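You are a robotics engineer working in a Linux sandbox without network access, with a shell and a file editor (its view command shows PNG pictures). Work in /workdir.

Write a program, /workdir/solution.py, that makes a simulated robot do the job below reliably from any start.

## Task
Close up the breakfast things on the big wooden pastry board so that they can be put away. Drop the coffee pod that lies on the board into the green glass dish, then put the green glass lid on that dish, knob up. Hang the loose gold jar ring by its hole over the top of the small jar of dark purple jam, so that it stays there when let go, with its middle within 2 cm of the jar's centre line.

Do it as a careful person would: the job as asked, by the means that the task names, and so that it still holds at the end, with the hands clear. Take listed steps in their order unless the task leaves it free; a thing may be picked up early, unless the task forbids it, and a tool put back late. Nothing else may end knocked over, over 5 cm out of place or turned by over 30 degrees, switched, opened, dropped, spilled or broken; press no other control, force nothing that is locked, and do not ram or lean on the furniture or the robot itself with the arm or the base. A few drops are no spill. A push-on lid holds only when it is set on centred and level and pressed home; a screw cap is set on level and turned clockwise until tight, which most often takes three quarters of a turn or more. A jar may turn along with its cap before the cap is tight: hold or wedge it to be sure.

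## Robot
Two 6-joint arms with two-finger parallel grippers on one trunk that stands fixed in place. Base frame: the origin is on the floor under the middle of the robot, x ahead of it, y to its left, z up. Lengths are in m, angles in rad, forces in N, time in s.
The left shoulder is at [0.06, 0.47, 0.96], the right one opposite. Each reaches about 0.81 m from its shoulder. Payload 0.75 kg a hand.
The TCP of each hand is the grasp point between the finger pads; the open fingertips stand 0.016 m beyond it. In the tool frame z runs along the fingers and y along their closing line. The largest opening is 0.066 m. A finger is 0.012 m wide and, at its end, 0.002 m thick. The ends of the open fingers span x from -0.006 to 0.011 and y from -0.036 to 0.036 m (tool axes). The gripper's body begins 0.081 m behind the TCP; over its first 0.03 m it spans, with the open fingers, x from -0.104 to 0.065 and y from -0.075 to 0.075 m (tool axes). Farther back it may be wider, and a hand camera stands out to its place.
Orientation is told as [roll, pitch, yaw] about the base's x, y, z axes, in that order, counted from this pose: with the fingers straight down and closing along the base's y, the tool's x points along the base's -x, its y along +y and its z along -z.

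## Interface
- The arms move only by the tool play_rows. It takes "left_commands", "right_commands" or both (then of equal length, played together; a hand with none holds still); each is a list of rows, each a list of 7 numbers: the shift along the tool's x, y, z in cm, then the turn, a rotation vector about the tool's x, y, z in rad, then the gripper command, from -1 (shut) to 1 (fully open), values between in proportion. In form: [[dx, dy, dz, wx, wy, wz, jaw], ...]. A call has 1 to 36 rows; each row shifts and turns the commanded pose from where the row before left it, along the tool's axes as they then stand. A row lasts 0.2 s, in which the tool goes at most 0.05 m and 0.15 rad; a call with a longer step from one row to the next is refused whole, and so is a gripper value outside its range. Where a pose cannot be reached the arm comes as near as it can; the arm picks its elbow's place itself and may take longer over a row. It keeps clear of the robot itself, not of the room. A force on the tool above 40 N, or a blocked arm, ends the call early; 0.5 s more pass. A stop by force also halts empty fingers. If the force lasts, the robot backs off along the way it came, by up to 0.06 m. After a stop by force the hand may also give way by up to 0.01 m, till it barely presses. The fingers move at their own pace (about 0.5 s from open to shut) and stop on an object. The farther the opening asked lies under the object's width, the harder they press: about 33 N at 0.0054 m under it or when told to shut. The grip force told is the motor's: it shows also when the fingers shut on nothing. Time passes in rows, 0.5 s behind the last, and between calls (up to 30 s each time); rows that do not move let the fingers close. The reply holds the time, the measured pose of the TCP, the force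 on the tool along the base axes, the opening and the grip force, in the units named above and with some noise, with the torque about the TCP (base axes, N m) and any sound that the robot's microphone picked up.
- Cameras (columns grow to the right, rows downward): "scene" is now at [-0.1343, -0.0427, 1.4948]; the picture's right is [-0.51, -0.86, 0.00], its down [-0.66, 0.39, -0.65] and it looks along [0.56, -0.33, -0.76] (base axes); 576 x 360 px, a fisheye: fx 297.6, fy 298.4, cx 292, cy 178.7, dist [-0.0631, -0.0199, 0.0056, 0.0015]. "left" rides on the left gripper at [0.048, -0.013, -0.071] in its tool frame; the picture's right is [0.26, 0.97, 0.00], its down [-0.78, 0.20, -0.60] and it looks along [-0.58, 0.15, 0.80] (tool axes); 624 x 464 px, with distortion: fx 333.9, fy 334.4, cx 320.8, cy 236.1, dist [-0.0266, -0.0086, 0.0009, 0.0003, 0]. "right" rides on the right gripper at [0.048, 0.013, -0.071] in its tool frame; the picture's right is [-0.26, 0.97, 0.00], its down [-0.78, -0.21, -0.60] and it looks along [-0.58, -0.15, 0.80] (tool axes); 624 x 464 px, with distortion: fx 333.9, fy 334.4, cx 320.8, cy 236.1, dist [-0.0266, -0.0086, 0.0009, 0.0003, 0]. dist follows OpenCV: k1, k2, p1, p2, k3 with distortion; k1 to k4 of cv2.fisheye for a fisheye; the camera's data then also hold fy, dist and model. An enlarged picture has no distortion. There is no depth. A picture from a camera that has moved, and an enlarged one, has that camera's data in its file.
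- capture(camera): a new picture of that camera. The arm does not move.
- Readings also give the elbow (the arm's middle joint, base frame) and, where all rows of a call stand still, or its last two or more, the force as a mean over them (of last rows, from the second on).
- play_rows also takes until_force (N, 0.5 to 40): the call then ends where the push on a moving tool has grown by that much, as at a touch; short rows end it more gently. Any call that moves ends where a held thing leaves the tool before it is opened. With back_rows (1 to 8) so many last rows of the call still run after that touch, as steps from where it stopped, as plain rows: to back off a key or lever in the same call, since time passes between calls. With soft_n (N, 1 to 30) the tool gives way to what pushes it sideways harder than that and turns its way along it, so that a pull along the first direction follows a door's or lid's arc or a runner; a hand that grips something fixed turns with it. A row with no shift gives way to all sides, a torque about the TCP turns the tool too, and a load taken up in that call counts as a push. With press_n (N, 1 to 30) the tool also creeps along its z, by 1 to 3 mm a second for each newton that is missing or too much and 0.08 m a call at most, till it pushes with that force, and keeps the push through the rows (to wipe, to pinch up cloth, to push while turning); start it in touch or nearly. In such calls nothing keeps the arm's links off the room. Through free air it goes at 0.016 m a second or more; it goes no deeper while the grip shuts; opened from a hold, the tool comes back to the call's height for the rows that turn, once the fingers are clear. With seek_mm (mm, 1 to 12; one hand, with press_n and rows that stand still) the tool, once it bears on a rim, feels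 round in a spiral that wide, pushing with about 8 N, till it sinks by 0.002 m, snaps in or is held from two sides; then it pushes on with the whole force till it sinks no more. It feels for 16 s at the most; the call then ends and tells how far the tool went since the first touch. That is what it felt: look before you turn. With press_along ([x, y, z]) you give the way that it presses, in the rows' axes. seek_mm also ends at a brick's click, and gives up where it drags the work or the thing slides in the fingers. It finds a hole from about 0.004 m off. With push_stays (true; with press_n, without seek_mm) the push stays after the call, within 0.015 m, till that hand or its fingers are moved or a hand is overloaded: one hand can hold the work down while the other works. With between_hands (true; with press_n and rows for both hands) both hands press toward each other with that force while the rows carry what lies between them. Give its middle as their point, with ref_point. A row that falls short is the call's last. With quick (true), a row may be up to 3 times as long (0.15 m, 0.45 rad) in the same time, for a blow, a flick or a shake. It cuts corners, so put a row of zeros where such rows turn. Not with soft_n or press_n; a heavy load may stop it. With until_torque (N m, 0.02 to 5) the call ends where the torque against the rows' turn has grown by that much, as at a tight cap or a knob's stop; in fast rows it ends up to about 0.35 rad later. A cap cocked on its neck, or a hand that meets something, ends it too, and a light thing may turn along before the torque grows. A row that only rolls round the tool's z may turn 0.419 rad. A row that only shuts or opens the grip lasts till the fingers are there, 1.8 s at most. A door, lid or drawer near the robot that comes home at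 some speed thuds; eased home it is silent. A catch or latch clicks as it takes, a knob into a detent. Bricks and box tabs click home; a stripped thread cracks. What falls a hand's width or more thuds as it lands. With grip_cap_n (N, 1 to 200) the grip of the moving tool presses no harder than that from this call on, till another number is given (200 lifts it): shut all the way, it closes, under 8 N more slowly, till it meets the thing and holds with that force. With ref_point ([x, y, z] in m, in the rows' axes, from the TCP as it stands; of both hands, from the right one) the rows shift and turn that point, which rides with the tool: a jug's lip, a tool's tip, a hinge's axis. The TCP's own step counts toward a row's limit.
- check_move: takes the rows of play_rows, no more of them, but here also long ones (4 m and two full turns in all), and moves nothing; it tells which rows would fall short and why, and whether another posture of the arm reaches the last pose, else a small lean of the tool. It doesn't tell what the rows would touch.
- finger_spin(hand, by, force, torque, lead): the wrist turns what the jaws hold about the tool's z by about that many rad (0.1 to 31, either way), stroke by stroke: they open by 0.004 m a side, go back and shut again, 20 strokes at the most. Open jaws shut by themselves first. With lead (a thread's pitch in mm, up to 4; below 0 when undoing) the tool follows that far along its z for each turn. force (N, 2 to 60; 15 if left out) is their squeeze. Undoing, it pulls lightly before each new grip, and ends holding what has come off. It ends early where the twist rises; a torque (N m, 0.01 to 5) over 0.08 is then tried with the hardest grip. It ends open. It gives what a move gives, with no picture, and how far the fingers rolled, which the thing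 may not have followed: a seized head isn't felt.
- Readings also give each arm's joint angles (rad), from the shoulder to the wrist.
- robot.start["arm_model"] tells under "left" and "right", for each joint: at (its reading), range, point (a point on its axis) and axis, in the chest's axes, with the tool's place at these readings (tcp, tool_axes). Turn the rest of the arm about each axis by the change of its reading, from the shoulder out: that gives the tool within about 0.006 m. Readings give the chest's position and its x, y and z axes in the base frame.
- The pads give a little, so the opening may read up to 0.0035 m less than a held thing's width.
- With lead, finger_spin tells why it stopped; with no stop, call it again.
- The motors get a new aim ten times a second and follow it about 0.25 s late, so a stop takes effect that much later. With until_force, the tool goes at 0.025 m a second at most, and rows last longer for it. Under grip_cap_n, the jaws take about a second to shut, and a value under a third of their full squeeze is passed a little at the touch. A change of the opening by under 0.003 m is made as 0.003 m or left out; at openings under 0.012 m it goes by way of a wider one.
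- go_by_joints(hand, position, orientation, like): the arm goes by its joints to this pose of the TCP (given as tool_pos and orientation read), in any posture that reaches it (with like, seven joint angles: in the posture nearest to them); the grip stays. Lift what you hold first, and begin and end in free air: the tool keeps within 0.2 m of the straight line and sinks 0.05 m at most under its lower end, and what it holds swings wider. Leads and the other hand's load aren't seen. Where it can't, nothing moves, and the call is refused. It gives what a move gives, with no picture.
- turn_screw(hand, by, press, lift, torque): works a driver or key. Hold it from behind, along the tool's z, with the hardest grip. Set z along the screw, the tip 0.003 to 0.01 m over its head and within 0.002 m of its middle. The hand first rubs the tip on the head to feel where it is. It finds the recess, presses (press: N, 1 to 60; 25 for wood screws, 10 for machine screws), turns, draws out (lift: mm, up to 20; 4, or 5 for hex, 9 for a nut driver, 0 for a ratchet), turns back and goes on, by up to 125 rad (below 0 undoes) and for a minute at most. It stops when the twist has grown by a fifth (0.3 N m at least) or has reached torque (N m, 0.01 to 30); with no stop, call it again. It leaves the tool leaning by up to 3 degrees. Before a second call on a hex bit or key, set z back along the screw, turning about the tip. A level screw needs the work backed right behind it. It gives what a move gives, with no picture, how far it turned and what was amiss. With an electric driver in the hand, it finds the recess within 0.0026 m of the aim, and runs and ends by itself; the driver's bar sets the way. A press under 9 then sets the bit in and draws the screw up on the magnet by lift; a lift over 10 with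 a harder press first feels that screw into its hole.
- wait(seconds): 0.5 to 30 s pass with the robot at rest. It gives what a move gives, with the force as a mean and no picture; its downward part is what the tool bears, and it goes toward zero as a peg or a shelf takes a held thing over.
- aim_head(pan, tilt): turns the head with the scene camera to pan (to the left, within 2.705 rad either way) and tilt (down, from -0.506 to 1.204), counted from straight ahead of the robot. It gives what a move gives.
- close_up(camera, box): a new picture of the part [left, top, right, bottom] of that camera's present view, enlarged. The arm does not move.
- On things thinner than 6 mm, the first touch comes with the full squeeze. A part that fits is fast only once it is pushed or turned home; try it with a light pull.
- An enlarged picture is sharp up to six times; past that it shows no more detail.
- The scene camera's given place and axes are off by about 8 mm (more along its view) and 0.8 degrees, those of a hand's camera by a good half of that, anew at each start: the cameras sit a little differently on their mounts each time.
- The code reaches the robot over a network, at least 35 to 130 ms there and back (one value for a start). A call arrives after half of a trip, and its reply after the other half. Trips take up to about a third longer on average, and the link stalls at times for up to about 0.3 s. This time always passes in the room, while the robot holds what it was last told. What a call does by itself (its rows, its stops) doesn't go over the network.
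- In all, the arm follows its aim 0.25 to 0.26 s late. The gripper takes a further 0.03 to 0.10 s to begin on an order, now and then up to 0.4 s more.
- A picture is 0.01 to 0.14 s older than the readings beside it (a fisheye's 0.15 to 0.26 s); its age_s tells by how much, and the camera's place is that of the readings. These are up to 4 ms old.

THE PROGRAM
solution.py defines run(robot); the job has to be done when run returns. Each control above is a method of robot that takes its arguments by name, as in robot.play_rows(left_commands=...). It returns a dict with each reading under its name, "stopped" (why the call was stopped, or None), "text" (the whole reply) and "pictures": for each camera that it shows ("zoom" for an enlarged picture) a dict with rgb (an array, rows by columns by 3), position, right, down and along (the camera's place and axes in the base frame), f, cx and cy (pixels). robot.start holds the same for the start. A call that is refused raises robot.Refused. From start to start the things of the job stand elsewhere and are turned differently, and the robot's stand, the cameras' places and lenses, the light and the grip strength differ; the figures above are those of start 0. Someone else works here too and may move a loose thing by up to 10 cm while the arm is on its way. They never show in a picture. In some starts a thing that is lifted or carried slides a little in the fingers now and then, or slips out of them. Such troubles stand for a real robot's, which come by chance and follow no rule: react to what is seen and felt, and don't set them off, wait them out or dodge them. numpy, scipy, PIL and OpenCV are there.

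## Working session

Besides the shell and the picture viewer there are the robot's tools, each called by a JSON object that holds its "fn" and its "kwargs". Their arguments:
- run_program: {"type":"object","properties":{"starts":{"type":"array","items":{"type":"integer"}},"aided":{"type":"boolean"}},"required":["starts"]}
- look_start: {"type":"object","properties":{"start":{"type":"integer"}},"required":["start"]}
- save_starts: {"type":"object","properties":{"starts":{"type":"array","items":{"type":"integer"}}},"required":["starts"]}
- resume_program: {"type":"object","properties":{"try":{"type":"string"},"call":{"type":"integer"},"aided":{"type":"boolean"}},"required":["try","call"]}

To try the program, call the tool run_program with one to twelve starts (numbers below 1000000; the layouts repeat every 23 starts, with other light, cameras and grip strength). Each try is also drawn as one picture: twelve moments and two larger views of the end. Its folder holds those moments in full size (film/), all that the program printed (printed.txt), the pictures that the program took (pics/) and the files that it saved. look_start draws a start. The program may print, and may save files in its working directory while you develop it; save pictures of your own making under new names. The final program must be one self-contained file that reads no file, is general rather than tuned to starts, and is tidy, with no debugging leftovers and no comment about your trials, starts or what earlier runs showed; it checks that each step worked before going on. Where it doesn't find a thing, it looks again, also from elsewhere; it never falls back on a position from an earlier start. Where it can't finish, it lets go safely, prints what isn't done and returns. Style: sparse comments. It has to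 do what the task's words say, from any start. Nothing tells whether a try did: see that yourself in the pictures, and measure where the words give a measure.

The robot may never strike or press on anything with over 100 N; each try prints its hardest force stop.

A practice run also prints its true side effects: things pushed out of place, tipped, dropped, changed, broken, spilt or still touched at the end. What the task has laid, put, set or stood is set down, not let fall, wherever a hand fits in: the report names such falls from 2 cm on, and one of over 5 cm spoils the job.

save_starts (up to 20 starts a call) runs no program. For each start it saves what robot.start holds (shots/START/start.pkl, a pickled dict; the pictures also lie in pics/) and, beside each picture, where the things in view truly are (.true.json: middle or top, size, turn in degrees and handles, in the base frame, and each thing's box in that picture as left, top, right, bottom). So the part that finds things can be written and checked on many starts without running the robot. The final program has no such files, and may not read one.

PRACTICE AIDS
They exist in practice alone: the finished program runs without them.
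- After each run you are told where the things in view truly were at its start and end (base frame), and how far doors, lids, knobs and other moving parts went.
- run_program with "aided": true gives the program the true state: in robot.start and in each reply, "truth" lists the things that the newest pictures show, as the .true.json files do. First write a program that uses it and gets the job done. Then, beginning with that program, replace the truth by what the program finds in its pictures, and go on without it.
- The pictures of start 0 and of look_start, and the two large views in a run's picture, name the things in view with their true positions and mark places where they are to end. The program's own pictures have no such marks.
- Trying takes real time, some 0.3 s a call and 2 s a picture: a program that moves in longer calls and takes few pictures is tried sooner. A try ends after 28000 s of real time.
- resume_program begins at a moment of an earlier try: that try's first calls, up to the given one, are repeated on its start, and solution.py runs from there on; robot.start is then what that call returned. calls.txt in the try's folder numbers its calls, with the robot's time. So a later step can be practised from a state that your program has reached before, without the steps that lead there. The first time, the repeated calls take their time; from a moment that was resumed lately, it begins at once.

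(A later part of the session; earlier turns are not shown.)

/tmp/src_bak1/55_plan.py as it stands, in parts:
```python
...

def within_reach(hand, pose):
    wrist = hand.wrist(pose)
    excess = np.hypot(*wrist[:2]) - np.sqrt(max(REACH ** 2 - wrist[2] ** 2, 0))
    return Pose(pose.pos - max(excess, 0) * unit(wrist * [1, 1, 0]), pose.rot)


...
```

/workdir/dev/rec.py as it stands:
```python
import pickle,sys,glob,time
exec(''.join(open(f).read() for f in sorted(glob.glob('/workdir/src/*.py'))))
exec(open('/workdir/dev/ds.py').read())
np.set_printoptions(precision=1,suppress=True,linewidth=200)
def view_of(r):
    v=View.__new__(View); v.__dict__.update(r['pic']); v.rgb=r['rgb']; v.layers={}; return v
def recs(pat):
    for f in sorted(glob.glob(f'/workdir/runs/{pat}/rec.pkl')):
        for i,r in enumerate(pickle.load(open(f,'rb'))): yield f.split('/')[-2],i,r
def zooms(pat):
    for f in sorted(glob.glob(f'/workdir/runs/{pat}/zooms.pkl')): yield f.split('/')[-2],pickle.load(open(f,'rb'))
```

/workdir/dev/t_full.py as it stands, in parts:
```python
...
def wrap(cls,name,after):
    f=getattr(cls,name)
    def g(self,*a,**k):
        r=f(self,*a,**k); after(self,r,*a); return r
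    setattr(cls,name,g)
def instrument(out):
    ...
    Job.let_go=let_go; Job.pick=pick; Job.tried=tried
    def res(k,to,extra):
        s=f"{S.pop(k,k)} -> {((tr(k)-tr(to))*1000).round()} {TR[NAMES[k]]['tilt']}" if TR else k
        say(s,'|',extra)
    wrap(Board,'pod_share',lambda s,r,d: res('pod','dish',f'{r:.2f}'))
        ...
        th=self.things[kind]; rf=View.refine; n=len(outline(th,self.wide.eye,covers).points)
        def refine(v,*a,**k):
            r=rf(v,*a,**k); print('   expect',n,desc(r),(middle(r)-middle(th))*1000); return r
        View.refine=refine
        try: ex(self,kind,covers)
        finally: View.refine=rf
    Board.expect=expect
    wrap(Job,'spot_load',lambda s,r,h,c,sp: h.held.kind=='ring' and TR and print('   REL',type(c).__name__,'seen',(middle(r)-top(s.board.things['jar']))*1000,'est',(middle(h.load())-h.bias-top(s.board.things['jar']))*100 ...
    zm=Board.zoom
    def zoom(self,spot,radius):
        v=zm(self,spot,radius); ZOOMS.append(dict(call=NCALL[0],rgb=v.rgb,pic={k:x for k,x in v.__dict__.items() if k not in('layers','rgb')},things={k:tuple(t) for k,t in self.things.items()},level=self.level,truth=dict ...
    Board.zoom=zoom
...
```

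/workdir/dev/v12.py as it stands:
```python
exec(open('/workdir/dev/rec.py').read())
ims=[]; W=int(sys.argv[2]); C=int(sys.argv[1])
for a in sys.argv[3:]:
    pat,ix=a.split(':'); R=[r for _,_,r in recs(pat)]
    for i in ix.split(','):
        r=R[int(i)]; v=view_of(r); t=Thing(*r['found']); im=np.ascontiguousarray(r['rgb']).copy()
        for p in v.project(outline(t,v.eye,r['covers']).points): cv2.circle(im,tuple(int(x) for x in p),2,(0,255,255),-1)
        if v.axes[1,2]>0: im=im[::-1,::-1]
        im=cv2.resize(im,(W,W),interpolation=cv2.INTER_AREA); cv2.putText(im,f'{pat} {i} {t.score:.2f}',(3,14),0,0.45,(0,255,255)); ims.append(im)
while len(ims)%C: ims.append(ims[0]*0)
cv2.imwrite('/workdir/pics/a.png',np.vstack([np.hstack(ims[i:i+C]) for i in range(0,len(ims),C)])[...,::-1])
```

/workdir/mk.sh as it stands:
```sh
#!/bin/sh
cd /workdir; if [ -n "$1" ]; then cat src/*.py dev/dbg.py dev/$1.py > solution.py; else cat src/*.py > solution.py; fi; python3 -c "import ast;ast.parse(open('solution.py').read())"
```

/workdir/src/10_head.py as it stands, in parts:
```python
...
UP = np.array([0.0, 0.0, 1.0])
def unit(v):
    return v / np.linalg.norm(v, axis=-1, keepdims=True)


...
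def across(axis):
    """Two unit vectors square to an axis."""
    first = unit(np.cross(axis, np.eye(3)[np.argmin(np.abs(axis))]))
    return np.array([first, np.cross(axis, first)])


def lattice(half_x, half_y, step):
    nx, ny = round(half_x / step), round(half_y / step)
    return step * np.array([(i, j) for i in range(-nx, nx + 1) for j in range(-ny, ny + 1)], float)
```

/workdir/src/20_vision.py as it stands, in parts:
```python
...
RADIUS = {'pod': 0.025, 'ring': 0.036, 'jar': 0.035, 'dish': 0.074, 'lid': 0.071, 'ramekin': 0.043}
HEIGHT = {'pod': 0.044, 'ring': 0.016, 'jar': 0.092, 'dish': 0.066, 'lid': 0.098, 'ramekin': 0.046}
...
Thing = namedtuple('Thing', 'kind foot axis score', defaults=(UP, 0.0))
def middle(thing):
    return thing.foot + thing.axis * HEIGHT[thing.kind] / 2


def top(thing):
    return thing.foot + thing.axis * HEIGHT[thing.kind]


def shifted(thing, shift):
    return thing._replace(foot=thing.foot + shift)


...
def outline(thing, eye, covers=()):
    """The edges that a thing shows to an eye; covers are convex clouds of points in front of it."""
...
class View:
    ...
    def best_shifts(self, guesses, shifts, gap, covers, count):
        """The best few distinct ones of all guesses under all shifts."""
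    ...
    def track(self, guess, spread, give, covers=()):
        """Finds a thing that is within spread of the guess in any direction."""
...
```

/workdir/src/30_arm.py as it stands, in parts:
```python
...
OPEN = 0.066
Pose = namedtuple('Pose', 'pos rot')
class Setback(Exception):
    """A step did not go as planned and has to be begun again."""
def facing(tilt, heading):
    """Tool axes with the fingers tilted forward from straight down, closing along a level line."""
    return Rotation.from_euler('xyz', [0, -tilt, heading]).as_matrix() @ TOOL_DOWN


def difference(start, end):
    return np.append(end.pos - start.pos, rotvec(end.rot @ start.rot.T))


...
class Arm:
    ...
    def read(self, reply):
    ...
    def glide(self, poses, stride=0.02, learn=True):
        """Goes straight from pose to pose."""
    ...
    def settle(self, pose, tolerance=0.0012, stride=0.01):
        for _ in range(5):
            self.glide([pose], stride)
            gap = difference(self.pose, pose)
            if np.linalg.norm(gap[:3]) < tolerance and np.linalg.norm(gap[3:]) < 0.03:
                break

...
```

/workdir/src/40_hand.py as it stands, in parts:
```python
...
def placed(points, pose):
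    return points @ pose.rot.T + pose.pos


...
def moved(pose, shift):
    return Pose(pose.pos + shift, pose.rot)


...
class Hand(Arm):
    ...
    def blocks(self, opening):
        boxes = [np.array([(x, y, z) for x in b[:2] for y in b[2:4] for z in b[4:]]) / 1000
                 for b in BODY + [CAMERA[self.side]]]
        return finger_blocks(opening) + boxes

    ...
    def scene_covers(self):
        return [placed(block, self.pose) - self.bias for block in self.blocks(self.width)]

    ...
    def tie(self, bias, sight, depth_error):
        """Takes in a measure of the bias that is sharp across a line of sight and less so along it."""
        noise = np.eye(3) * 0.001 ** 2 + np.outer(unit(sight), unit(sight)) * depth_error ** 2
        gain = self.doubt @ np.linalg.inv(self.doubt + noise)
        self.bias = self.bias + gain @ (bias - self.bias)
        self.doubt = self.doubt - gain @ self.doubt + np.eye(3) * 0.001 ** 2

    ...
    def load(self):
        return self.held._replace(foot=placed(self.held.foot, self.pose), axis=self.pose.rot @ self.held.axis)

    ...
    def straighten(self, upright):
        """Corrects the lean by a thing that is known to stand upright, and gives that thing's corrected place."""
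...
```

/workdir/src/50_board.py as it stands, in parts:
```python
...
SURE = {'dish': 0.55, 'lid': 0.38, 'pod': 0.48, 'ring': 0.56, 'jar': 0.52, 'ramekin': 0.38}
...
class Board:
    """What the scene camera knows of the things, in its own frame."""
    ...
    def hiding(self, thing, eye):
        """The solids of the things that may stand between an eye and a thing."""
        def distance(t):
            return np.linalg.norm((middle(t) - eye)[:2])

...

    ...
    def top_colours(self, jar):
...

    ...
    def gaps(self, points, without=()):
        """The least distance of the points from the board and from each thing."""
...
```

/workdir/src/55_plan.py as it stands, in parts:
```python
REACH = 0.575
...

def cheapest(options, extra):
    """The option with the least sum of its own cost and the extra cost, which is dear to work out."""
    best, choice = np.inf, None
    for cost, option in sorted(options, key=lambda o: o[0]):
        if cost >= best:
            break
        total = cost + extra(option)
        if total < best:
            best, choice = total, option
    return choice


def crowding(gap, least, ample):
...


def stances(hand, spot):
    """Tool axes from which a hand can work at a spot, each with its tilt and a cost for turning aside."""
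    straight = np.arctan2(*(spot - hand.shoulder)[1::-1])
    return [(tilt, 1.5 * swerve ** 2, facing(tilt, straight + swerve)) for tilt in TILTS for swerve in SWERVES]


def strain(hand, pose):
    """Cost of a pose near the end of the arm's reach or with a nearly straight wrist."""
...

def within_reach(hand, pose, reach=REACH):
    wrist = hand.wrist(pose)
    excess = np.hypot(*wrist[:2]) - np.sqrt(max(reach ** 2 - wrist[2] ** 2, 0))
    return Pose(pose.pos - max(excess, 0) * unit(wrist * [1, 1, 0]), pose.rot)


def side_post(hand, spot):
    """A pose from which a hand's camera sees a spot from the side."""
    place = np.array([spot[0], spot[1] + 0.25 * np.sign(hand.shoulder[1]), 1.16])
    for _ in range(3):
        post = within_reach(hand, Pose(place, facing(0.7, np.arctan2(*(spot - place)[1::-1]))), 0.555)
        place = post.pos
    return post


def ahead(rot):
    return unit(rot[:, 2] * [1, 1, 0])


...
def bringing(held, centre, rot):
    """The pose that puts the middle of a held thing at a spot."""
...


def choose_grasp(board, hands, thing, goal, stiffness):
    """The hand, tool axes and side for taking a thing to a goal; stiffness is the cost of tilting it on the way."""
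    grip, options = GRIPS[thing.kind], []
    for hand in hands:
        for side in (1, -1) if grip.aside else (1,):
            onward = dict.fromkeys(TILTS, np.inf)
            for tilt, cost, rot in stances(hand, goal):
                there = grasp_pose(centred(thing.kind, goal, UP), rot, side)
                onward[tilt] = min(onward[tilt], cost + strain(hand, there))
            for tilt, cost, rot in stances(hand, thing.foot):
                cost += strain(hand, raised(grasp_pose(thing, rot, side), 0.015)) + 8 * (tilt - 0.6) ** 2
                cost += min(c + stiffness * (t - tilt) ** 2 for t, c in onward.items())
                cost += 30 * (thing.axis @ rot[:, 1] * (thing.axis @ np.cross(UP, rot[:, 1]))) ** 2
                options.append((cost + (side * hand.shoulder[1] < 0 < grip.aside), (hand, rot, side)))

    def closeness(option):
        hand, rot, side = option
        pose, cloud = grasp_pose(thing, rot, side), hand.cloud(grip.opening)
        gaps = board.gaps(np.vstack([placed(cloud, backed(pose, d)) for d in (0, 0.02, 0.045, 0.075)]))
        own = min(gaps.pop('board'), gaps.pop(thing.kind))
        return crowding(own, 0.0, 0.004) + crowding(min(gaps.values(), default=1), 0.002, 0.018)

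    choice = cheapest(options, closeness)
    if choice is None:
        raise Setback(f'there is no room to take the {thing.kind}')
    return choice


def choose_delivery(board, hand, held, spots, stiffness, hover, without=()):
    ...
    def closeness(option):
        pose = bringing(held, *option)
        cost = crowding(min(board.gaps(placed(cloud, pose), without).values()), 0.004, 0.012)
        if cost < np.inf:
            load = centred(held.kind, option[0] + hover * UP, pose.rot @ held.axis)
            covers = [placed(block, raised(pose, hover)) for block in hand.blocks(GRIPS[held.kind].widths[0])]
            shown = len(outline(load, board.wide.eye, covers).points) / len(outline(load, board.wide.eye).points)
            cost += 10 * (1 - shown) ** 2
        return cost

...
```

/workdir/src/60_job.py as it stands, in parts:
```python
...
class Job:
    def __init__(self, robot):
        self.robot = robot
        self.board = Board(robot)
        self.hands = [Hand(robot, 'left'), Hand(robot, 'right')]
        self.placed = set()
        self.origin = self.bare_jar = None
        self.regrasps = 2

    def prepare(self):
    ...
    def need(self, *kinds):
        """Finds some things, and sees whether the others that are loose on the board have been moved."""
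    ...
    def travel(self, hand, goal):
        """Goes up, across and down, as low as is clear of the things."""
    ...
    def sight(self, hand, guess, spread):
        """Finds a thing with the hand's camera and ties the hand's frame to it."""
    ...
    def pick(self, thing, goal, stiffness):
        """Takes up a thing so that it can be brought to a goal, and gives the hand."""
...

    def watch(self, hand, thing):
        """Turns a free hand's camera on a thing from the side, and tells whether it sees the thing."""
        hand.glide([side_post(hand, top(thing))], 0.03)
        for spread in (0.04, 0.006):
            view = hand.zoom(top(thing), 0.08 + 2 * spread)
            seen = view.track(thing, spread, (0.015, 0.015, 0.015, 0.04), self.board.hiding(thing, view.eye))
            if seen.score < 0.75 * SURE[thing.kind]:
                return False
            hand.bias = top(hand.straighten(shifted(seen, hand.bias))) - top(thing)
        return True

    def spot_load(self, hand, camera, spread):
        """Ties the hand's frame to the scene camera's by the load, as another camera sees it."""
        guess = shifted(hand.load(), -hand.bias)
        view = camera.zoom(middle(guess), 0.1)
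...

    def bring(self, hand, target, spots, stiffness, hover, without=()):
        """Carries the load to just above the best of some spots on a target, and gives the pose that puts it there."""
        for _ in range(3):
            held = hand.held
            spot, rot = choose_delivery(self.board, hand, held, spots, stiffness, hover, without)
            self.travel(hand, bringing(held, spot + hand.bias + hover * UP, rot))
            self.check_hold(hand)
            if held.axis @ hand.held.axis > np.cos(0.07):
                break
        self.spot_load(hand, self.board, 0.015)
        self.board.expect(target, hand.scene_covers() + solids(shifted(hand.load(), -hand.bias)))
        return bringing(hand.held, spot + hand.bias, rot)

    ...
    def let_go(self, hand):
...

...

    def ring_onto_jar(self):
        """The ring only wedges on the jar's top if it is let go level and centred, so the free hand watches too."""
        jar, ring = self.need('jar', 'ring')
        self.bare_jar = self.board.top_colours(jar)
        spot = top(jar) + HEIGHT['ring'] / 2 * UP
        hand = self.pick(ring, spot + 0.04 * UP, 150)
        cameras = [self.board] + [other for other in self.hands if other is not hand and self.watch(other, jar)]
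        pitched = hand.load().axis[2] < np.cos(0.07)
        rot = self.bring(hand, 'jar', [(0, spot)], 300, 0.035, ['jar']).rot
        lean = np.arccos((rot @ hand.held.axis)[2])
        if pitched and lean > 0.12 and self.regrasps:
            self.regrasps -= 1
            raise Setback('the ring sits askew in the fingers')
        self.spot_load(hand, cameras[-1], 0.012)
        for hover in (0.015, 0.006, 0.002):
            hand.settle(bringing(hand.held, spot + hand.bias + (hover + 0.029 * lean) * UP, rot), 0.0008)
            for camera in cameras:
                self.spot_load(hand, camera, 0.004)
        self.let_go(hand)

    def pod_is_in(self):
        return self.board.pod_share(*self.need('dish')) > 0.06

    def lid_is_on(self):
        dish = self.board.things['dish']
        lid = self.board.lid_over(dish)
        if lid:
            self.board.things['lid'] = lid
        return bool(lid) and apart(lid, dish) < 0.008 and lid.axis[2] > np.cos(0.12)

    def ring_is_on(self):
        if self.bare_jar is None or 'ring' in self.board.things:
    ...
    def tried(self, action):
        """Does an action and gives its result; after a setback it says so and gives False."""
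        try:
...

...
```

View /workdir/pics/a.png

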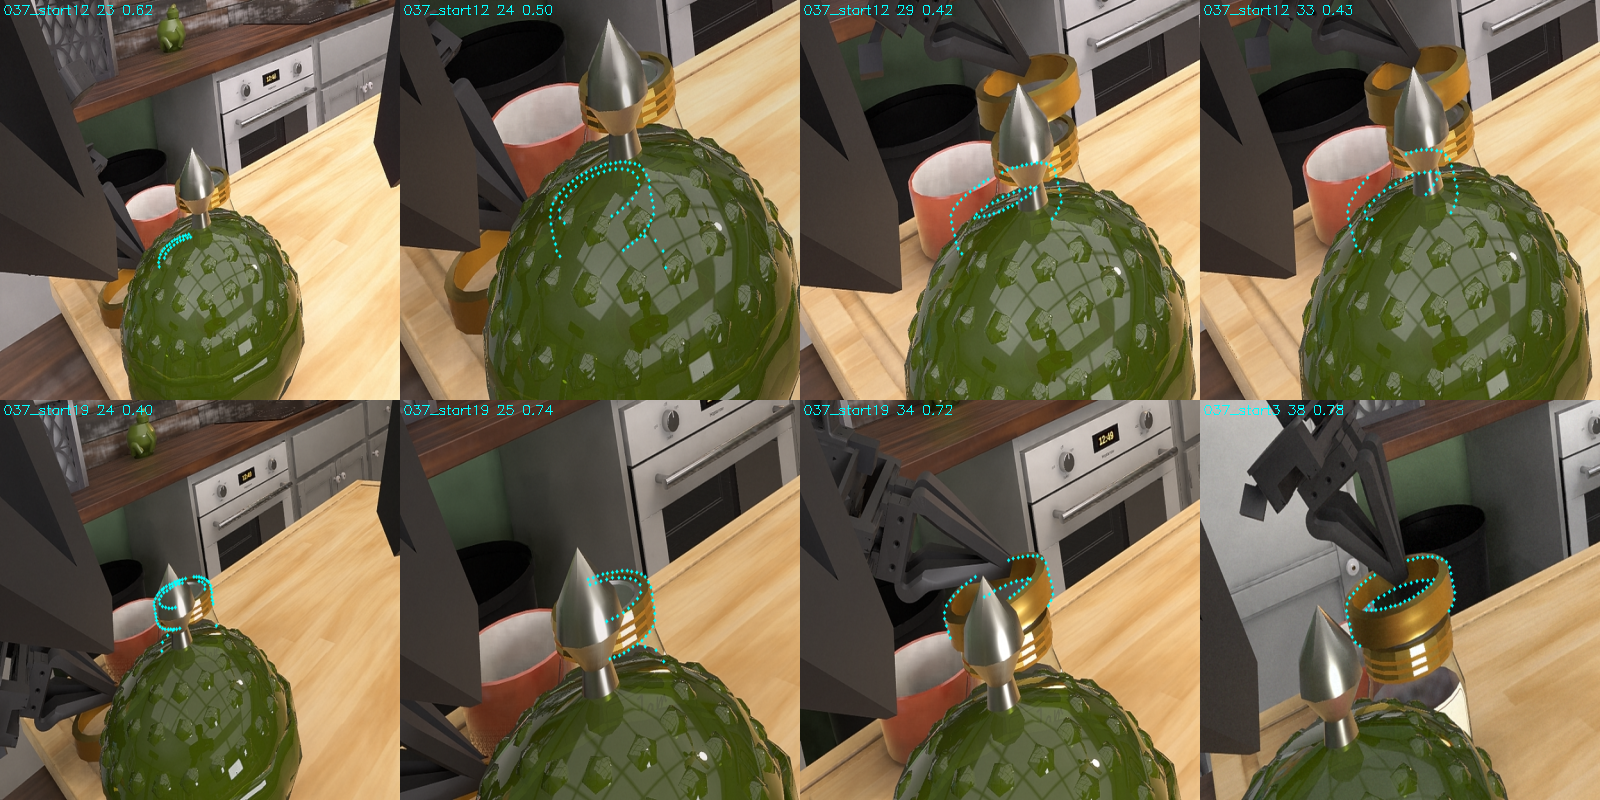

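```bash
cd /workdir; python3 - <<'E'
def sub(f,a,b):
    s=open(f).read(); assert s.count(a)==1,(f,a,s.count(a)); open(f,'w').write(s.replace(a,b))
s=open('src/55_plan.py').read()
a=s.index("def side_post"); b=s.index("def ahead")
s=s[:a]+s[b:]
s=s.replace("def within_reach(hand, pose, reach=REACH):","def within_reach(hand, pose):").replace("max(reach ** 2","max(REACH ** 2")
s=s.rstrip('\n')+'''


def choose_post(board, hand, thing):
    """A pose from which a hand's camera sees a thing past the others, square to the scene camera's view."""
    options, spot, cloud = [], top(thing), hand.cloud(OPEN)
    for x, y in lattice(0.21, 0.06, 0.03) + [spot[0] - 0.06, spot[1] + 0.34 * np.sign(hand.shoulder[1])]:
        for z in (1.11, 1.14, 1.17):
            pose = Pose(np.array([x, y, z]), facing(0.8, np.arctan2(spot[1] - y, spot[0] - x)))
            slant = unit(spot - pose.pos) @ unit(spot - board.wide.eye)
            options.append((strain(hand, pose) + 4 * slant ** 2, pose))

    def hindrance(pose):
        eye = placed(hand.blocks(OPEN)[-1].mean(0), pose)
        covers = [cover + margin for cover in board.hiding(thing, eye) for margin in ([0.01, 0, 0], [-0.01, 0, 0])]
        ring = Thing('ring', spot - 0.01 * UP)
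        return 10 * hidden_share(ring, eye, covers) + crowding(min(board.gaps(placed(cloud, pose)).values()), 0.02, 0.04)

    return cheapest(options, hindrance)

'''
s=s.replace('''            shown = len(outline(load, board.wide.eye, covers).points) / len(outline(load, board.wide.eye).points)
            cost += 10 * (1 - shown) ** 2
''','''            cost += 10 * hidden_share(load, board.wide.eye, covers) ** 2
''')
s=s.replace('''def stances(''','''def hidden_share(thing, eye, covers):
    return 1 - len(outline(thing, eye, covers).points) / len(outline(thing, eye).points)


def stances(''')
open('src/55_plan.py','w').write(s)
s=open('src/60_job.py').read()
a=s.index("    def watch"); b=s.index("    def bring")
s=s[:a]+'''    def watch(self, hand, thing, landmark):
        """Turns a free hand's camera on a thing from the side, and ties the hand's frame to the thing's top."""
        post = choose_post(self.board, hand, thing)
        if post is None:
            raise Setback(f'there is no room to watch the {thing.kind}')
        self.travel(hand, post)
        hand.doubt = np.eye(3) * 0.03 ** 2
        self.sight(hand, shifted(landmark, hand.bias), 0.05)
        view = hand.zoom(top(thing), 0.1)
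        seen = view.track(thing, 0.01, (0.005, 0.005, 0.005, 0.01), self.board.hiding(thing, view.eye))
        if seen.score < SURE[thing.kind]:
            raise Setback(f'the {thing.kind} cannot be seen from the side')
        hand.bias = hand.bias + top(seen) - top(thing)

    def spot_load(self, hand, camera, spread):
        """Ties the hand's frame to the scene camera's by the load, as another camera sees it."""
        guess = shifted(hand.load(), -hand.bias)
        view = camera.zoom(middle(guess), 0.1)
        covers = hand.scene_covers() + (self.board.hiding(guess, view.eye) if guess.kind == 'ring' else [])
        seen = view.track(guess, spread, (spread, spread, spread, 0.07), covers)
        if seen.score > 0.85 * SURE[guess.kind]:
            hand.tie(middle(hand.load()) - middle(seen), middle(seen) - view.eye, 0.0025 / seen.score ** 2)
        return seen

'''+s[b:]
open('src/60_job.py','w').write(s)
sub('src/60_job.py','''        cameras = [self.board] + [other for other in self.hands if other is not hand and self.watch(other, jar)]
''','''        free, cameras = next(h for h in self.hands if h is not hand), [self.board]
        if self.tried(lambda: self.watch(free, jar, self.board.things['lid'])):
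            cameras.append(free)
''')
sub('src/60_job.py','''        for hover in (0.015, 0.006, 0.002):
            hand.settle(bringing(hand.held, spot + hand.bias + (hover + 0.029 * lean) * UP, rot), 0.0008)
            for camera in cameras:
                self.spot_load(hand, camera, 0.004)
''','''        for hover in (0.012 + 0.03 * lean, -0.006):
            goal = bringing(hand.held, top(jar) + hand.bias + hover * UP + rot @ hand.held.axis * 0.008, rot)
            if hover > 0:
                hand.settle(goal)
            else:
                hand.glide([goal], 0.003, learn=False)
            for camera in cameras:
                self.spot_load(hand, camera, 0.005)
''')
sub('dev/t_full.py',"    zm=Board.zoom\n","""    wrap(Arm,'glide',lambda s,r,p,*a: s.held and s.held.kind=='ring' and print('     glide',NCALL[0],difference(p[-1],s.pose)*[1000,1000,1000,57,57,57]))
    zm=Board.zoom
""")
E
./mk.sh t_full
```

```text
(no output)
```

{"fn": "run_program", "kwargs": {"starts": [3,19,12,6,1,4], "aided": true}}

```text
start 3: the program ran to its end; ended at 139 s after 136 calls; force stops 0; side effects: none; picture: runs/038_start3/film.png
truly, at the start (base frame, m): coffee pod middle [0.441, 0.235, 0.956], turned 0.0 degrees; candy dish middle [0.461, 0.015, 0.967], turned 0.0 degrees; candy dish lid middle [0.461, -0.135, 0.983], turned 0.0 degrees; jar ring middle [0.443, 0.14, 0.942], turned 0.0 degrees; preserve jar middle [0.536, 0.13, 0.98], turned 0.0 degrees; ramekin middle [0.531, 0.245, 0.957], turned 0.0 degrees
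truly, at the end (base frame, m): candy dish middle [0.461, 0.015, 0.967], turned 0.0 degrees; candy dish lid middle [0.458, 0.015, 1.049], turned 24.0 degrees; jar ring middle [0.527, 0.136, 1.025], turned 37.0 degrees; preserve jar middle [0.536, 0.13, 0.98], turned 0.0 degrees; ramekin middle [0.531, 0.245, 0.957], turned 0.0 degrees
truly, parts that move: island top drawer slides from 0 (shut) to 410 (open) mm: 0 at the start, 0 to 0 on the way, 0 at the end
pod [ 34. -76.] [ 5.  1. 11.] 0 -> [ 7. -4. -4.] 0 | 0.16
lid [47. 64.] [-3. -1. 84.] 1 -> [-3.  0. 82.] 0 | [-2.  0. 82.] 1 0.67
SB 110 the lid is not where it was
ring [ 31. -33.] [-1.  2. 54.] 2 -> [-9.  6. 45.] 43 | [-10.   5.  44.] 43 0.86
cov 0.34
Done.

start 19: the program ran to its end; ended at 136 s after 138 calls; force stops 0; side effects: none; picture: runs/038_start19/film.png
truly, at the start (base frame, m): coffee pod middle [0.555, 0.159, 0.956], turned 0.0 degrees; candy dish middle [0.575, -0.061, 0.967], turned 0.0 degrees; candy dish lid middle [0.575, -0.211, 0.983], turned 0.0 degrees; jar ring middle [0.557, 0.064, 0.942], turned 0.0 degrees; preserve jar middle [0.65, 0.054, 0.98], turned 0.0 degrees
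truly, at the end (base frame, m): candy dish middle [0.575, -0.061, 0.967], turned 0.0 degrees; candy dish lid middle [0.572, -0.061, 1.049], turned 12.0 degrees; jar ring middle [0.649, 0.054, 1.029], turned -7.0 degrees; preserve jar middle [0.649, 0.053, 0.98], turned 0.0 degrees
truly, parts that move: island top drawer slides from 0 (shut) to 410 (open) mm: 0 at the start, 0 to 0 on the way, 0 at the end
pod [ 63. -60.] [-13.  18.  32.] 1 -> [-13.  19.  -4.] 0 | 0.18
lid [53. 51.] [-3. -2. 84.] 2 -> [-3.  0. 82.] 0 | [-0. -1. 79.] 0 0.72
SB 113 the lid is not where it was
ring [ 61. -35.] [ 1.  0. 51.] 9 -> [ 0.  1. 49.] 12 | [-3. -0. 49.] 12 0.79
cov 0.45
Done.

start 12: the program ran to its end; ended at 152 s after 160 calls; force stops 0; side effects: none; picture: runs/038_start12/film.png
truly, at the start (base frame, m): coffee pod middle [0.555, 0.226, 0.956], turned 0.0 degrees; candy dish middle [0.575, 0.006, 0.967], turned 0.0 degrees; candy dish lid middle [0.575, -0.144, 0.983], turned 0.0 degrees; jar ring middle [0.557, 0.131, 0.942], turned 0.0 degrees; preserve jar middle [0.65, 0.121, 0.98], turned 0.0 degrees
truly, at the end (base frame, m): coffee pod middle [0.578, 0.01, 0.963], turned -3.0 degrees; candy dish middle [0.575, 0.006, 0.967], turned 0.0 degrees; candy dish lid middle [0.579, 0.004, 1.049], turned -4.0 degrees; jar ring middle [0.632, 0.13, 1.021], turned 46.0 degrees; preserve jar middle [0.65, 0.121, 0.98], turned 0.0 degrees
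truly, parts that move: island top drawer slides from 0 (shut) to 410 (open) mm: 0 at the start, 0 to 0 on the way, 0 at the end
pod [ 58. -62.] [11.  1. 30.] 9 -> [ 3.  4. -4.] 0 | 0.17
lid [68. 49.] [ 3. -1. 82.] 0 -> [ 4. -2. 82.] 0 | [ 2. -1. 82.] 1 0.57
SB 134 the lid is not where it was
ring [ 49. -30.] [ 1.  2. 54.] 3 -> [-18.   9.  41.] 51 | [-1.  4. 47.] 15 0.47
cov 0.33
Done.

start 6: the program ran to its end; ended at 132 s after 138 calls; force stops 0; side effects: none; picture: runs/038_start6/film.png
truly, at the start (base frame, m): coffee pod middle [0.389, 0.235, 0.956], turned 0.0 degrees; candy dish middle [0.409, 0.015, 0.967], turned 0.0 degrees; candy dish lid middle [0.409, -0.135, 0.983], turned 0.0 degrees; jar ring middle [0.391, 0.14, 0.942], turned 0.0 degrees; preserve jar middle [0.484, 0.13, 0.98], turned 0.0 degrees; ramekin middle [0.479, 0.245, 0.957], turned 0.0 degrees
truly, at the end (base frame, m): candy dish middle [0.409, 0.015, 0.967], turned 0.0 degrees; candy dish lid middle [0.408, 0.018, 1.049], turned 38.0 degrees; jar ring middle [0.485, 0.126, 1.029], turned 23.0 degrees; preserve jar middle [0.483, 0.128, 0.98], turned 0.0 degrees; ramekin middle [0.479, 0.245, 0.957], turned 0.0 degrees
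truly, parts that move: island top drawer slides from 0 (shut) to 410 (open) mm: 0 at the start, 0 to 0 on the way, 0 at the end
pod [ 25. -85.] [ 3.  0. 11.] 9 -> [ 7.  6. -4.] 0 | 0.16
lid [44. 81.] [-1.  1. 85.] 3 -> [-1.  3. 82.] 0 | [-1.  2. 80.] 1 0.71
SB 114 the lid is not where it was
ring [ 30. -25.] [ 2. -1. 54.] 1 -> [ 2. -2. 49.] 15 | [ 2. -6. 47.] 29 0.55
cov 0.49
Done.

start 1: the program ran to its end; ended at 215 s after 205 calls; force stops 0; side effects: none; picture: runs/038_start1/film.png
truly, at the start (base frame, m): coffee pod middle [0.421, 0.135, 0.956], turned 0.0 degrees; candy dish middle [0.441, -0.085, 0.967], turned 0.0 degrees; candy dish lid middle [0.441, -0.235, 0.983], turned 0.0 degrees; jar ring middle [0.423, 0.04, 0.942], turned 0.0 degrees; preserve jar middle [0.516, 0.03, 0.98], turned 0.0 degrees; ramekin middle [0.511, 0.145, 0.957], turned 0.0 degrees
truly, at the end (base frame, m): candy dish middle [0.441, -0.085, 0.967], turned 0.0 degrees; candy dish lid middle [0.442, -0.083, 1.049], turned 40.0 degrees; jar ring middle [0.526, 0.034, 1.023], turned -14.0 degrees; preserve jar middle [0.516, 0.03, 0.98], turned 0.0 degrees; ramekin middle [0.511, 0.145, 0.957], turned 0.0 degrees
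truly, parts that move: island top drawer slides from 0 (shut) to 410 (open) mm: 0 at the start, 0 to 0 on the way, 0 at the end
pod [ 49. -76.] [ 4.  1. 22.] 6 -> [  9. -11.  -4.] 0 | 0.16
lid [41. 74.] [ 1.  2. 82.] 0 -> [ 1.  2. 82.] 0 | [-2.  2. 82.] 1 0.71
SB 114 the lid is not where it was
ring [ 46. -47.] [ 3.  2. 54.] 3 -> [10.  4. 43.] 38 | None
cov 0.45
SB 151 the ring was not found
ring -> [10.  4. 43.] 38 | None
cov 0.46
SB 164 the ring was not found
ring -> [10.  4. 43.] 38 | None
cov 0.46
SB 177 the ring was not found
ring -> [10.  4. 43.] 38 | None
cov 0.46
SB 190 the ring was not found
ring -> [10.  4. 43.] 38 | None
cov 0.46
SB 203 the ring was not found
ring -> [10.  4. 43.] 38 | None
cov 0.46
Not done: ring onto jar

start 4: the program ran to its end; ended at 130 s after 135 calls; force stops 0; side effects: none; picture: runs/038_start4/film.png
truly, at the start (base frame, m): coffee pod middle [0.459, 0.135, 0.956], turned 0.0 degrees; candy dish middle [0.479, -0.085, 0.967], turned 0.0 degrees; candy dish lid middle [0.479, -0.235, 0.983], turned 0.0 degrees; jar ring middle [0.461, 0.04, 0.942], turned 0.0 degrees; preserve jar middle [0.554, 0.03, 0.98], turned 0.0 degrees; ramekin middle [0.549, 0.145, 0.957], turned 0.0 degrees
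truly, at the end (base frame, m): candy dish middle [0.479, -0.085, 0.967], turned 0.0 degrees; candy dish lid middle [0.478, -0.085, 1.049], turned 38.0 degrees; jar ring middle [0.548, 0.035, 1.025], turned -18.0 degrees; preserve jar middle [0.554, 0.03, 0.98], turned 0.0 degrees
truly, parts that move: island top drawer slides from 0 (shut) to 410 (open) mm: 0 at the start, 0 to 0 on the way, 0 at the end
pod [ 55. -67.] [ 6. -2. 27.] 9 -> [ 8. -4. -4.] 0 | 0.16
lid [41. 70.] [-1.  0. 82.] 0 -> [-1.  0. 82.] 0 | [-1. -0. 82.] 1 0.69
SB 113 the lid is not where it was
ring [ 49. -41.] [-2.  0. 56.] 1 -> [-6.  5. 45.] 38 | [-7.  6. 44.] 40 0.85
cov 0.43
Done.
```

```bash
cd /workdir; A=""; for s in 3 19 12 6 1 4; do i=$(sed -n '/PICK ring/,$p' runs/038_start$s/log.txt | grep "hand  lid" | head -1 | awk '{print $1}'); A="$A 038_start$s:$i"; echo == $s; sed -n '/PICK ring/,/LETGO/p' runs/038_start$s/log.txt | grep -E "hand  lid|REL|glide" | cut -c1-150; done; python3 dev/v12.py 3 450 $A
```

```text
== 3
     glide 106 [ 1.3  1.8 -0.7 -0.1 -0.2  0.3]
    23 hand  lid mid=[ 458.3   13.9 1054.4] ax=[0.1 1.5] sc=0.17 err=[ 0.3 -1.1  5.4] ttilt=0 d [ 0.2 -0.1 -0.4]
     glide 111 [ 3.1  2.9 -0.8  0.1  0.1  0.8]
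     glide 112 [ 0.6 -0.3 -2.3  0.1  0.1 -0.4]
   REL Board seen [ 8.8  1.3 32.8] est [ 3.2  0.2 36.6] true [ 6.  1. 39.] ax [-4.5 -5. ] [-1.6 -0.5] 2 0.62
   REL Board seen [ 9.1  1.3 32.6] est [ 4.7  0.4 35.6] true [ 6.  1. 39.] ax [-4.5 -5.1] [-1.6 -0.5] 2 0.62
     glide 117 [-1.3  1.2  1.2  0.3  0.2  0. ]
     glide 118 [-0.8 -0.6 -0.8 -0.2  0.1  0. ]
     glide 119 [-0.9  0.8 -0.3  0.3  0.1  0.1]
     glide 120 [ 0.4 -1.2  1.1 -0.4 -0.2  0. ]
     glide 121 [-0.8  0.   0.4  0.   0.1  0. ]
   REL Board seen [-0.1  0.5 21.1] est [-0.8  0.2 21.4] true [ 0.  1. 25.] ax [-2.9 -4.6] [-1.7 -0.4] 2 0.56
     glide 123 [-1.2  1.3  2.9 -0.  -0.1  0.2]
   REL Board seen [-0.6  1.6  7.2] est [-0.6  1.5  6.1] true [-1.  2.  8.] ax [-1.3  0.7] [-1.9 -0.4] 2 0.69
== 19
     glide 109 [ 1.1 -1.   3.5 -0.3 -0.2 -0.1]
    23 hand  lid mid=[ 575.4  -47.1 1036.5] ax=[0.1 0.5] sc=0.15 err=[  3.4  13.9 -12.5] ttilt=0 d [-2.2 13.9 -5.8]
     glide 114 [-0.4  1.3 -3.3  0.2  0.2 -0.1]
     glide 115 [-0.1 -1.1 -1.6  0.4 -0.  -0.2]
     glide 117 [-2.   0.4 -1.7  0.   0.4 -0.1]
     glide 118 [-0.2 -0.3  0.2 -0.  -0.1 -0.1]
   REL Board seen [-9.3 10.7 44.3] est [-10.1  10.4  44.6] true [-5. 10. 44.] ax [-7.   3.3] [-5.5  4.1] 7 0.78
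   REL Board seen [-7.7 10.8 43.9] est [-9.2 10.6 44.6] true [-5. 10. 44.] ax [-7.1  3.1] [-5.5  4.1] 7 0.74
     glide 123 [-0.2  0.2  0.1 -0.1 -0.2  0. ]
   REL Board seen [-1.   0.5 23.8] est [-0.9  0.6 23.7] true [ 3.  1. 23.] ax [-6.2  2.9] [-5.6  4.2] 7 0.74
     glide 125 [-1.2  0.3  2.5 -0.  -0.2 -0.2]
   REL Board seen [-1.5  0.4  5.7] est [-1.6  0.6  5.2] true [1. 0. 5.] ax [-5.6  5.8] [-5.6  4.1] 9 0.78
== 12
     glide 128 [-0.4  0.3  2.6 -0.1  0.1 -0. ]
    24 hand  lid mid=[ 574.2    8.2 1051.4] ax=[-2.6  1.5] sc=0.18 err=[-4.8  4.2  2.4] ttilt=0 d [-4.1  7.8 -3.4]
     glide 135 [-1.8 -1.2 -2.9 -0.2  0.3 -0.5]
     glide 136 [-0.9 -1.8 -1.5 -0.2  0.3 -0.5]
   REL Board seen [-12.6   4.2  39.4] est [-11.9   4.2  39.3] true [-11.   4.  41.] ax [-4.4  1.9] [-1.8  0.5] 3 0.70
   REL Board seen [-8.5  4.5 34.7] est [-11.8   4.1  37.5] true [-11.   4.  41.] ax [-6.7 -3.6] [-1.8  0.5] 3 0.61
     glide 141 [-0.1  0.4  2.7  0.1 -0.6  0.1]
     glide 142 [ 1.5  0.8 -0.5 -0.1  0.3  0.4]
     glide 143 [-3.3 -2.1  1.6 -0.1  0.   0. ]
     glide 144 [-0.3  0.8  1.8  0.  -0.4 -0. ]
     glide 145 [ 0.1  0.4 -1.5  0.1  0.1 -0.1]
   REL Board seen [-0.3  0.3 21.9] est [ 0.1  0.4 20.8] true [ 1.  0. 22.] ax [-3.9  2. ] [-2.   0.2] 3 0.73
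     glide 147 [0.  1.7 4.2 0.  0.1 0.4]
   REL Board seen [-0.1  1.8  8.3] est [0.2 1.8 7.3] true [1. 2. 8.] ax [-3.3  3. ] [-2.   0.3] 3 0.79
== 6
     glide 110 [-0.7 -0.9 -1.5  0.2  0.1 -0.3]
    23 hand  lid mid=[ 410.5   25.  1044.8] ax=[1.5 0.1] sc=0.19 err=[ 2.5  7.  -4.2] ttilt=0 d [ 3.9  3.4 -6. ]
     glide 115 [-0.4 -1.  -2.1  0.1 -0.  -0.3]
     glide 116 [-0.4  0.1  4.  -0.2 -0.2 -0. ]
     glide 117 [ 1.  -0.3 -1.1  0.  -0.  -0. ]
   REL Board seen [-4.7 -4.  39.4] est [-2.5 -3.4 38.2] true [-2. -3. 40.] ax [-0.1 -0.2] [ 0.2 -0.6] 1 0.72
   REL Board seen [-3.4 -3.6 38.6] est [-2.9 -3.5 38.3] true [-2. -3. 40.] ax [0.1 0.1] [ 0.2 -0.6] 1 0.75
     glide 122 [-0.2  1.3  1.1 -0.  -0.  -0.1]
     glide 123 [-0.1 -0.   0.6 -0.2 -0.   0.4]
   REL Board seen [-0.2 -0.  21.3] est [ 0.1 -0.1 21.1] true [ 1.  1. 22.] ax [0.2 1.1] [ 0.2 -0.4] 1 0.72
     glide 125 [ 0.8 -2.   4.6 -0.7 -0.6 -0.1]
   REL Board seen [ 0.9 -2.4  7.8] est [ 1.1 -2.3  7.3] true [ 2. -1.  8.] ax [-0.1  0.6] [-0.4  0.1] 1 0.74
== 1
     glide 110 [-0.7 -1.  -1.5 -0.4  0.3  0.1]
    23 hand  lid mid=[ 443.9  -71.9 1048.9] ax=[0.2 1. ] sc=0.17 err=[ 1.9 11.1 -0.1] ttilt=0 d [ 1.3 11.6 -5.2]
     glide 115 [-0.3  1.5 -2.2 -0.   0.1  0.1]
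     glide 116 [ 1.  -0.  -0.7  0.   0.1  0. ]
   REL Board seen [ 4.5  4.7 39.7] est [ 2.4  4.3 41.2] true [ 7.  5. 41.] ax [-1.7  1. ] [0.1 0.5] 1 0.72
   REL Board seen [ 4.5  4.7 39.7] est [ 3.1  4.5 40.7] true [ 7.  5. 41.] ax [-1.7  1.1] [0.1 0.5] 1 0.72
     glide 121 [-0.9  1.3  1.9 -0.1  0.1  0.1]
     glide 122 [ 0.9 -0.8  0.  -0.  -0.2 -0.2]
     glide 123 [-0.  -1.7  0.6 -0.1 -0.2 -0.2]
     glide 124 [ 0.2 -0.3  0.6  0.  -0.2  0.2]
   REL Board seen [ 0.3 -0.5 21.7] est [ 0.5 -0.4 21.2] true [ 4. -1. 21.] ax [-1.4  1.5] [-0.1  0.5] 1 0.64
     glide 126 [-0.   2.   4.5  0.  -0.2  0.3]
   REL Board seen [0.8 1.7 7.4] est [0.6 1.8 7. ] true [3. 2. 8.] ax [0.1 3.3] [-0.1  0.5] 3 0.61
== 4
     glide 109 [ 0.2 -0.9  1.4 -0.1 -0.1 -0.3]
    23 hand  lid mid=[ 488.6 -124.4 1057. ] ax=[ 1.2 -0. ] sc=0.19 err=[ 10.6 -39.4   8. ] ttilt=0 d [  2.  -33.2  10.3]
     glide 114 [ 1.7  1.7 -0.9  0.6 -0.2  0.2]
     glide 115 [-0.4  1.4  1.   0.1 -0.2 -0. ]
   REL Board seen [ 5.2 -4.3 42.7] est [ 3.1 -4.1 44. ] true [ 0. -5. 47.] ax [-0.8  2. ] [0. 0.] 1 0.71
   REL Board seen [ 5.  -4.3 42.9] est [ 3.8 -4.3 43.7] true [ 0. -5. 47.] ax [-0.9  1.7] [0. 0.] 1 0.73
     glide 120 [-0.1  0.3  0.5  0.  -0.1 -0. ]
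   REL Board seen [-0.6  1.2 19.6] est [-0.6  0.9 20.1] true [-3.  0. 24.] ax [-0.3 -2.1] [0.1 0. ] 1 0.51
     glide 122 [ 0.3  0.1  3.6 -0.1  0.1  0.1]
   REL Board seen [0.7 0.3 6. ] est [0.5 0.2 5.9] true [-2.  0. 10.] ax [-0.3  0.8] [0.3 0.2] 1 0.56
```

View /workdir/pics/a.png

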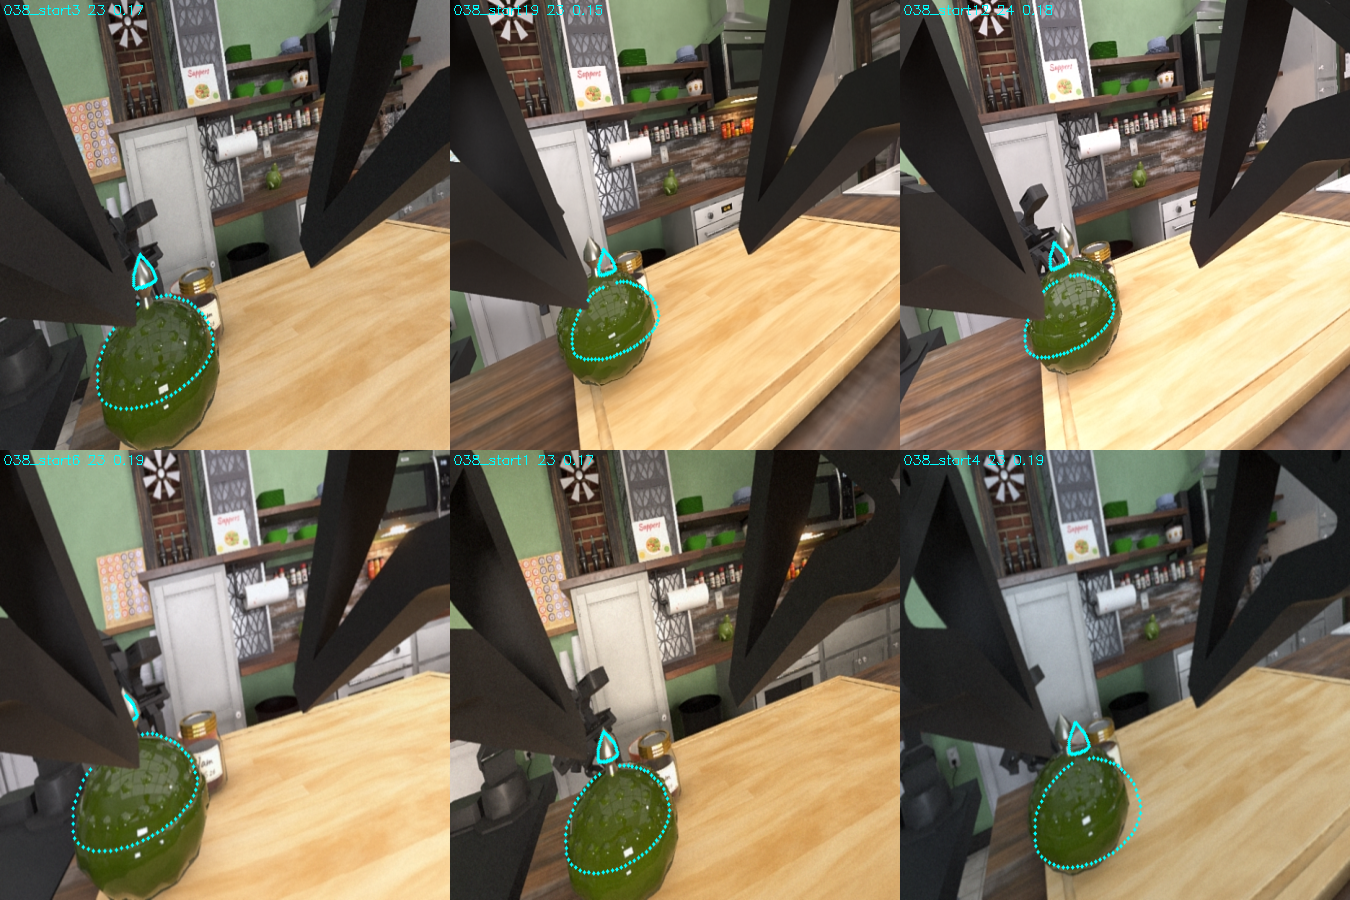

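```bash
cd /workdir; python3 - <<'E'
def sub(f,a,b):
    s=open(f).read(); assert s.count(a)==1,(f,a,s.count(a)); open(f,'w').write(s.replace(a,b))
s=open('src/60_job.py').read()
a=s.index("    def watch"); b=s.index("    def spot_load")
s=s[:a]+'''    def watch(self, hand, thing):
        """Turns a free hand's camera on a thing from the side, and ties the hand's frame to the thing's top."""
        self.travel(hand, choose_post(self.board, hand, thing))
        view = hand.zoom(top(thing), 0.16)
        covers = self.board.hiding(thing, view.eye)
        shifts = lattice(0.05, 0.05, 0.002) @ across(unit(top(thing) - view.eye))
        hand.bias = hand.bias + view.best_shifts([thing], shifts, 0.003, covers, 1)[0].foot - thing.foot
        for _ in range(2):
            seen = hand.zoom(top(thing), 0.1).track(thing, 0.006, (0.015, 0.015, 0.015, 0.04), covers)
            if seen.score < 0.85 * SURE[thing.kind]:
                raise Setback(f'the {thing.kind} cannot be seen from the side')
            hand.bias = top(hand.straighten(shifted(seen, hand.bias))) - top(thing)

'''+s[b:]
a=s.index("    def ring_onto_jar"); b=s.index("    def pod_is_in")
s=s[:a]+'''    def ring_onto_jar(self):
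        """The ring's hole barely takes the jar's top, so the free hand watches from the side as well."""
        jar, ring = self.need('jar', 'ring')
        self.bare_jar = self.board.top_colours(jar)
        spot = top(jar) + HEIGHT['ring'] / 2 * UP
        hand = self.pick(ring, spot + 0.04 * UP, 150)
        free = next(other for other in self.hands if other is not hand)
        cameras = [self.board, free] if self.tried(lambda: self.watch(free, jar)) else [self.board]
        rot = self.bring(hand, 'jar', [(0, spot)], 300, 0.035, ['jar']).rot
        if (rot @ hand.held.axis)[2] < np.cos(0.25):
            raise Setback('the ring sits askew in the fingers')
        self.spot_load(hand, cameras[-1], 0.012)
        self.seat(hand, top(jar), rot, cameras)
        self.let_go(hand)

    def seat(self, hand, spot, rot, cameras):
        """Lowers the ring on the jar's top, each time allowing for the last miss, till it sinks over the edge."""
        trim = np.zeros(3)
        for attempt in range(8):
            goal = Pose(spot + hand.bias - rot @ hand.held.foot, rot)
            hover = 0.012 + RADIUS['ring'] * np.linalg.norm(hand.load().axis[:2])
            hand.glide([moved(goal, trim + hover * UP)], 0.005)
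            hand.glide([moved(goal, trim - 0.007 * UP)], 0.003, learn=False)
            trim += 0.7 * (goal.pos - hand.pose.pos) * [1, 1, 0]
            for camera in cameras:
                self.spot_load(hand, camera, 0.005)
            miss = hand.load().foot - hand.bias - spot
            if miss[2] < -0.0025:
                break

'''+s[b:]
s=s.replace("        self.regrasps = 2\n","")
open('src/60_job.py','w').write(s)
sub('src/55_plan.py','''    return cheapest(options, hindrance)
''','''    return cheapest(options, hindrance, f'watch the {thing.kind}')
''')
sub('src/55_plan.py','''def cheapest(options, extra):''','''def cheapest(options, extra, purpose):''')
sub('src/55_plan.py','''            best, choice = total, option
''','''            best, choice = total, option
    if choice is None:
        raise Setback(f'there is no room to {purpose}')
''')
sub('src/55_plan.py','''    choice = cheapest(options, closeness)
    if choice is None:
        raise Setback(f'there is no room to take the {thing.kind}')
    return choice
''','''    return cheapest(options, closeness, f'take the {thing.kind}')
''')
sub('src/55_plan.py','''    choice = cheapest(options, closeness)
    if choice is None:
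        raise Setback(f'there is no room to let go of the {held.kind}')
    spot, rot = choice
''','''    spot, rot = cheapest(options, closeness, f'let go of the {held.kind}')
''')
sub('dev/t_full.py',"def res(k,to,extra):\n","def res(k,to,extra):\n        if k!='ring': return\n")
E
./mk.sh t_full
```

```text
(no output)
```

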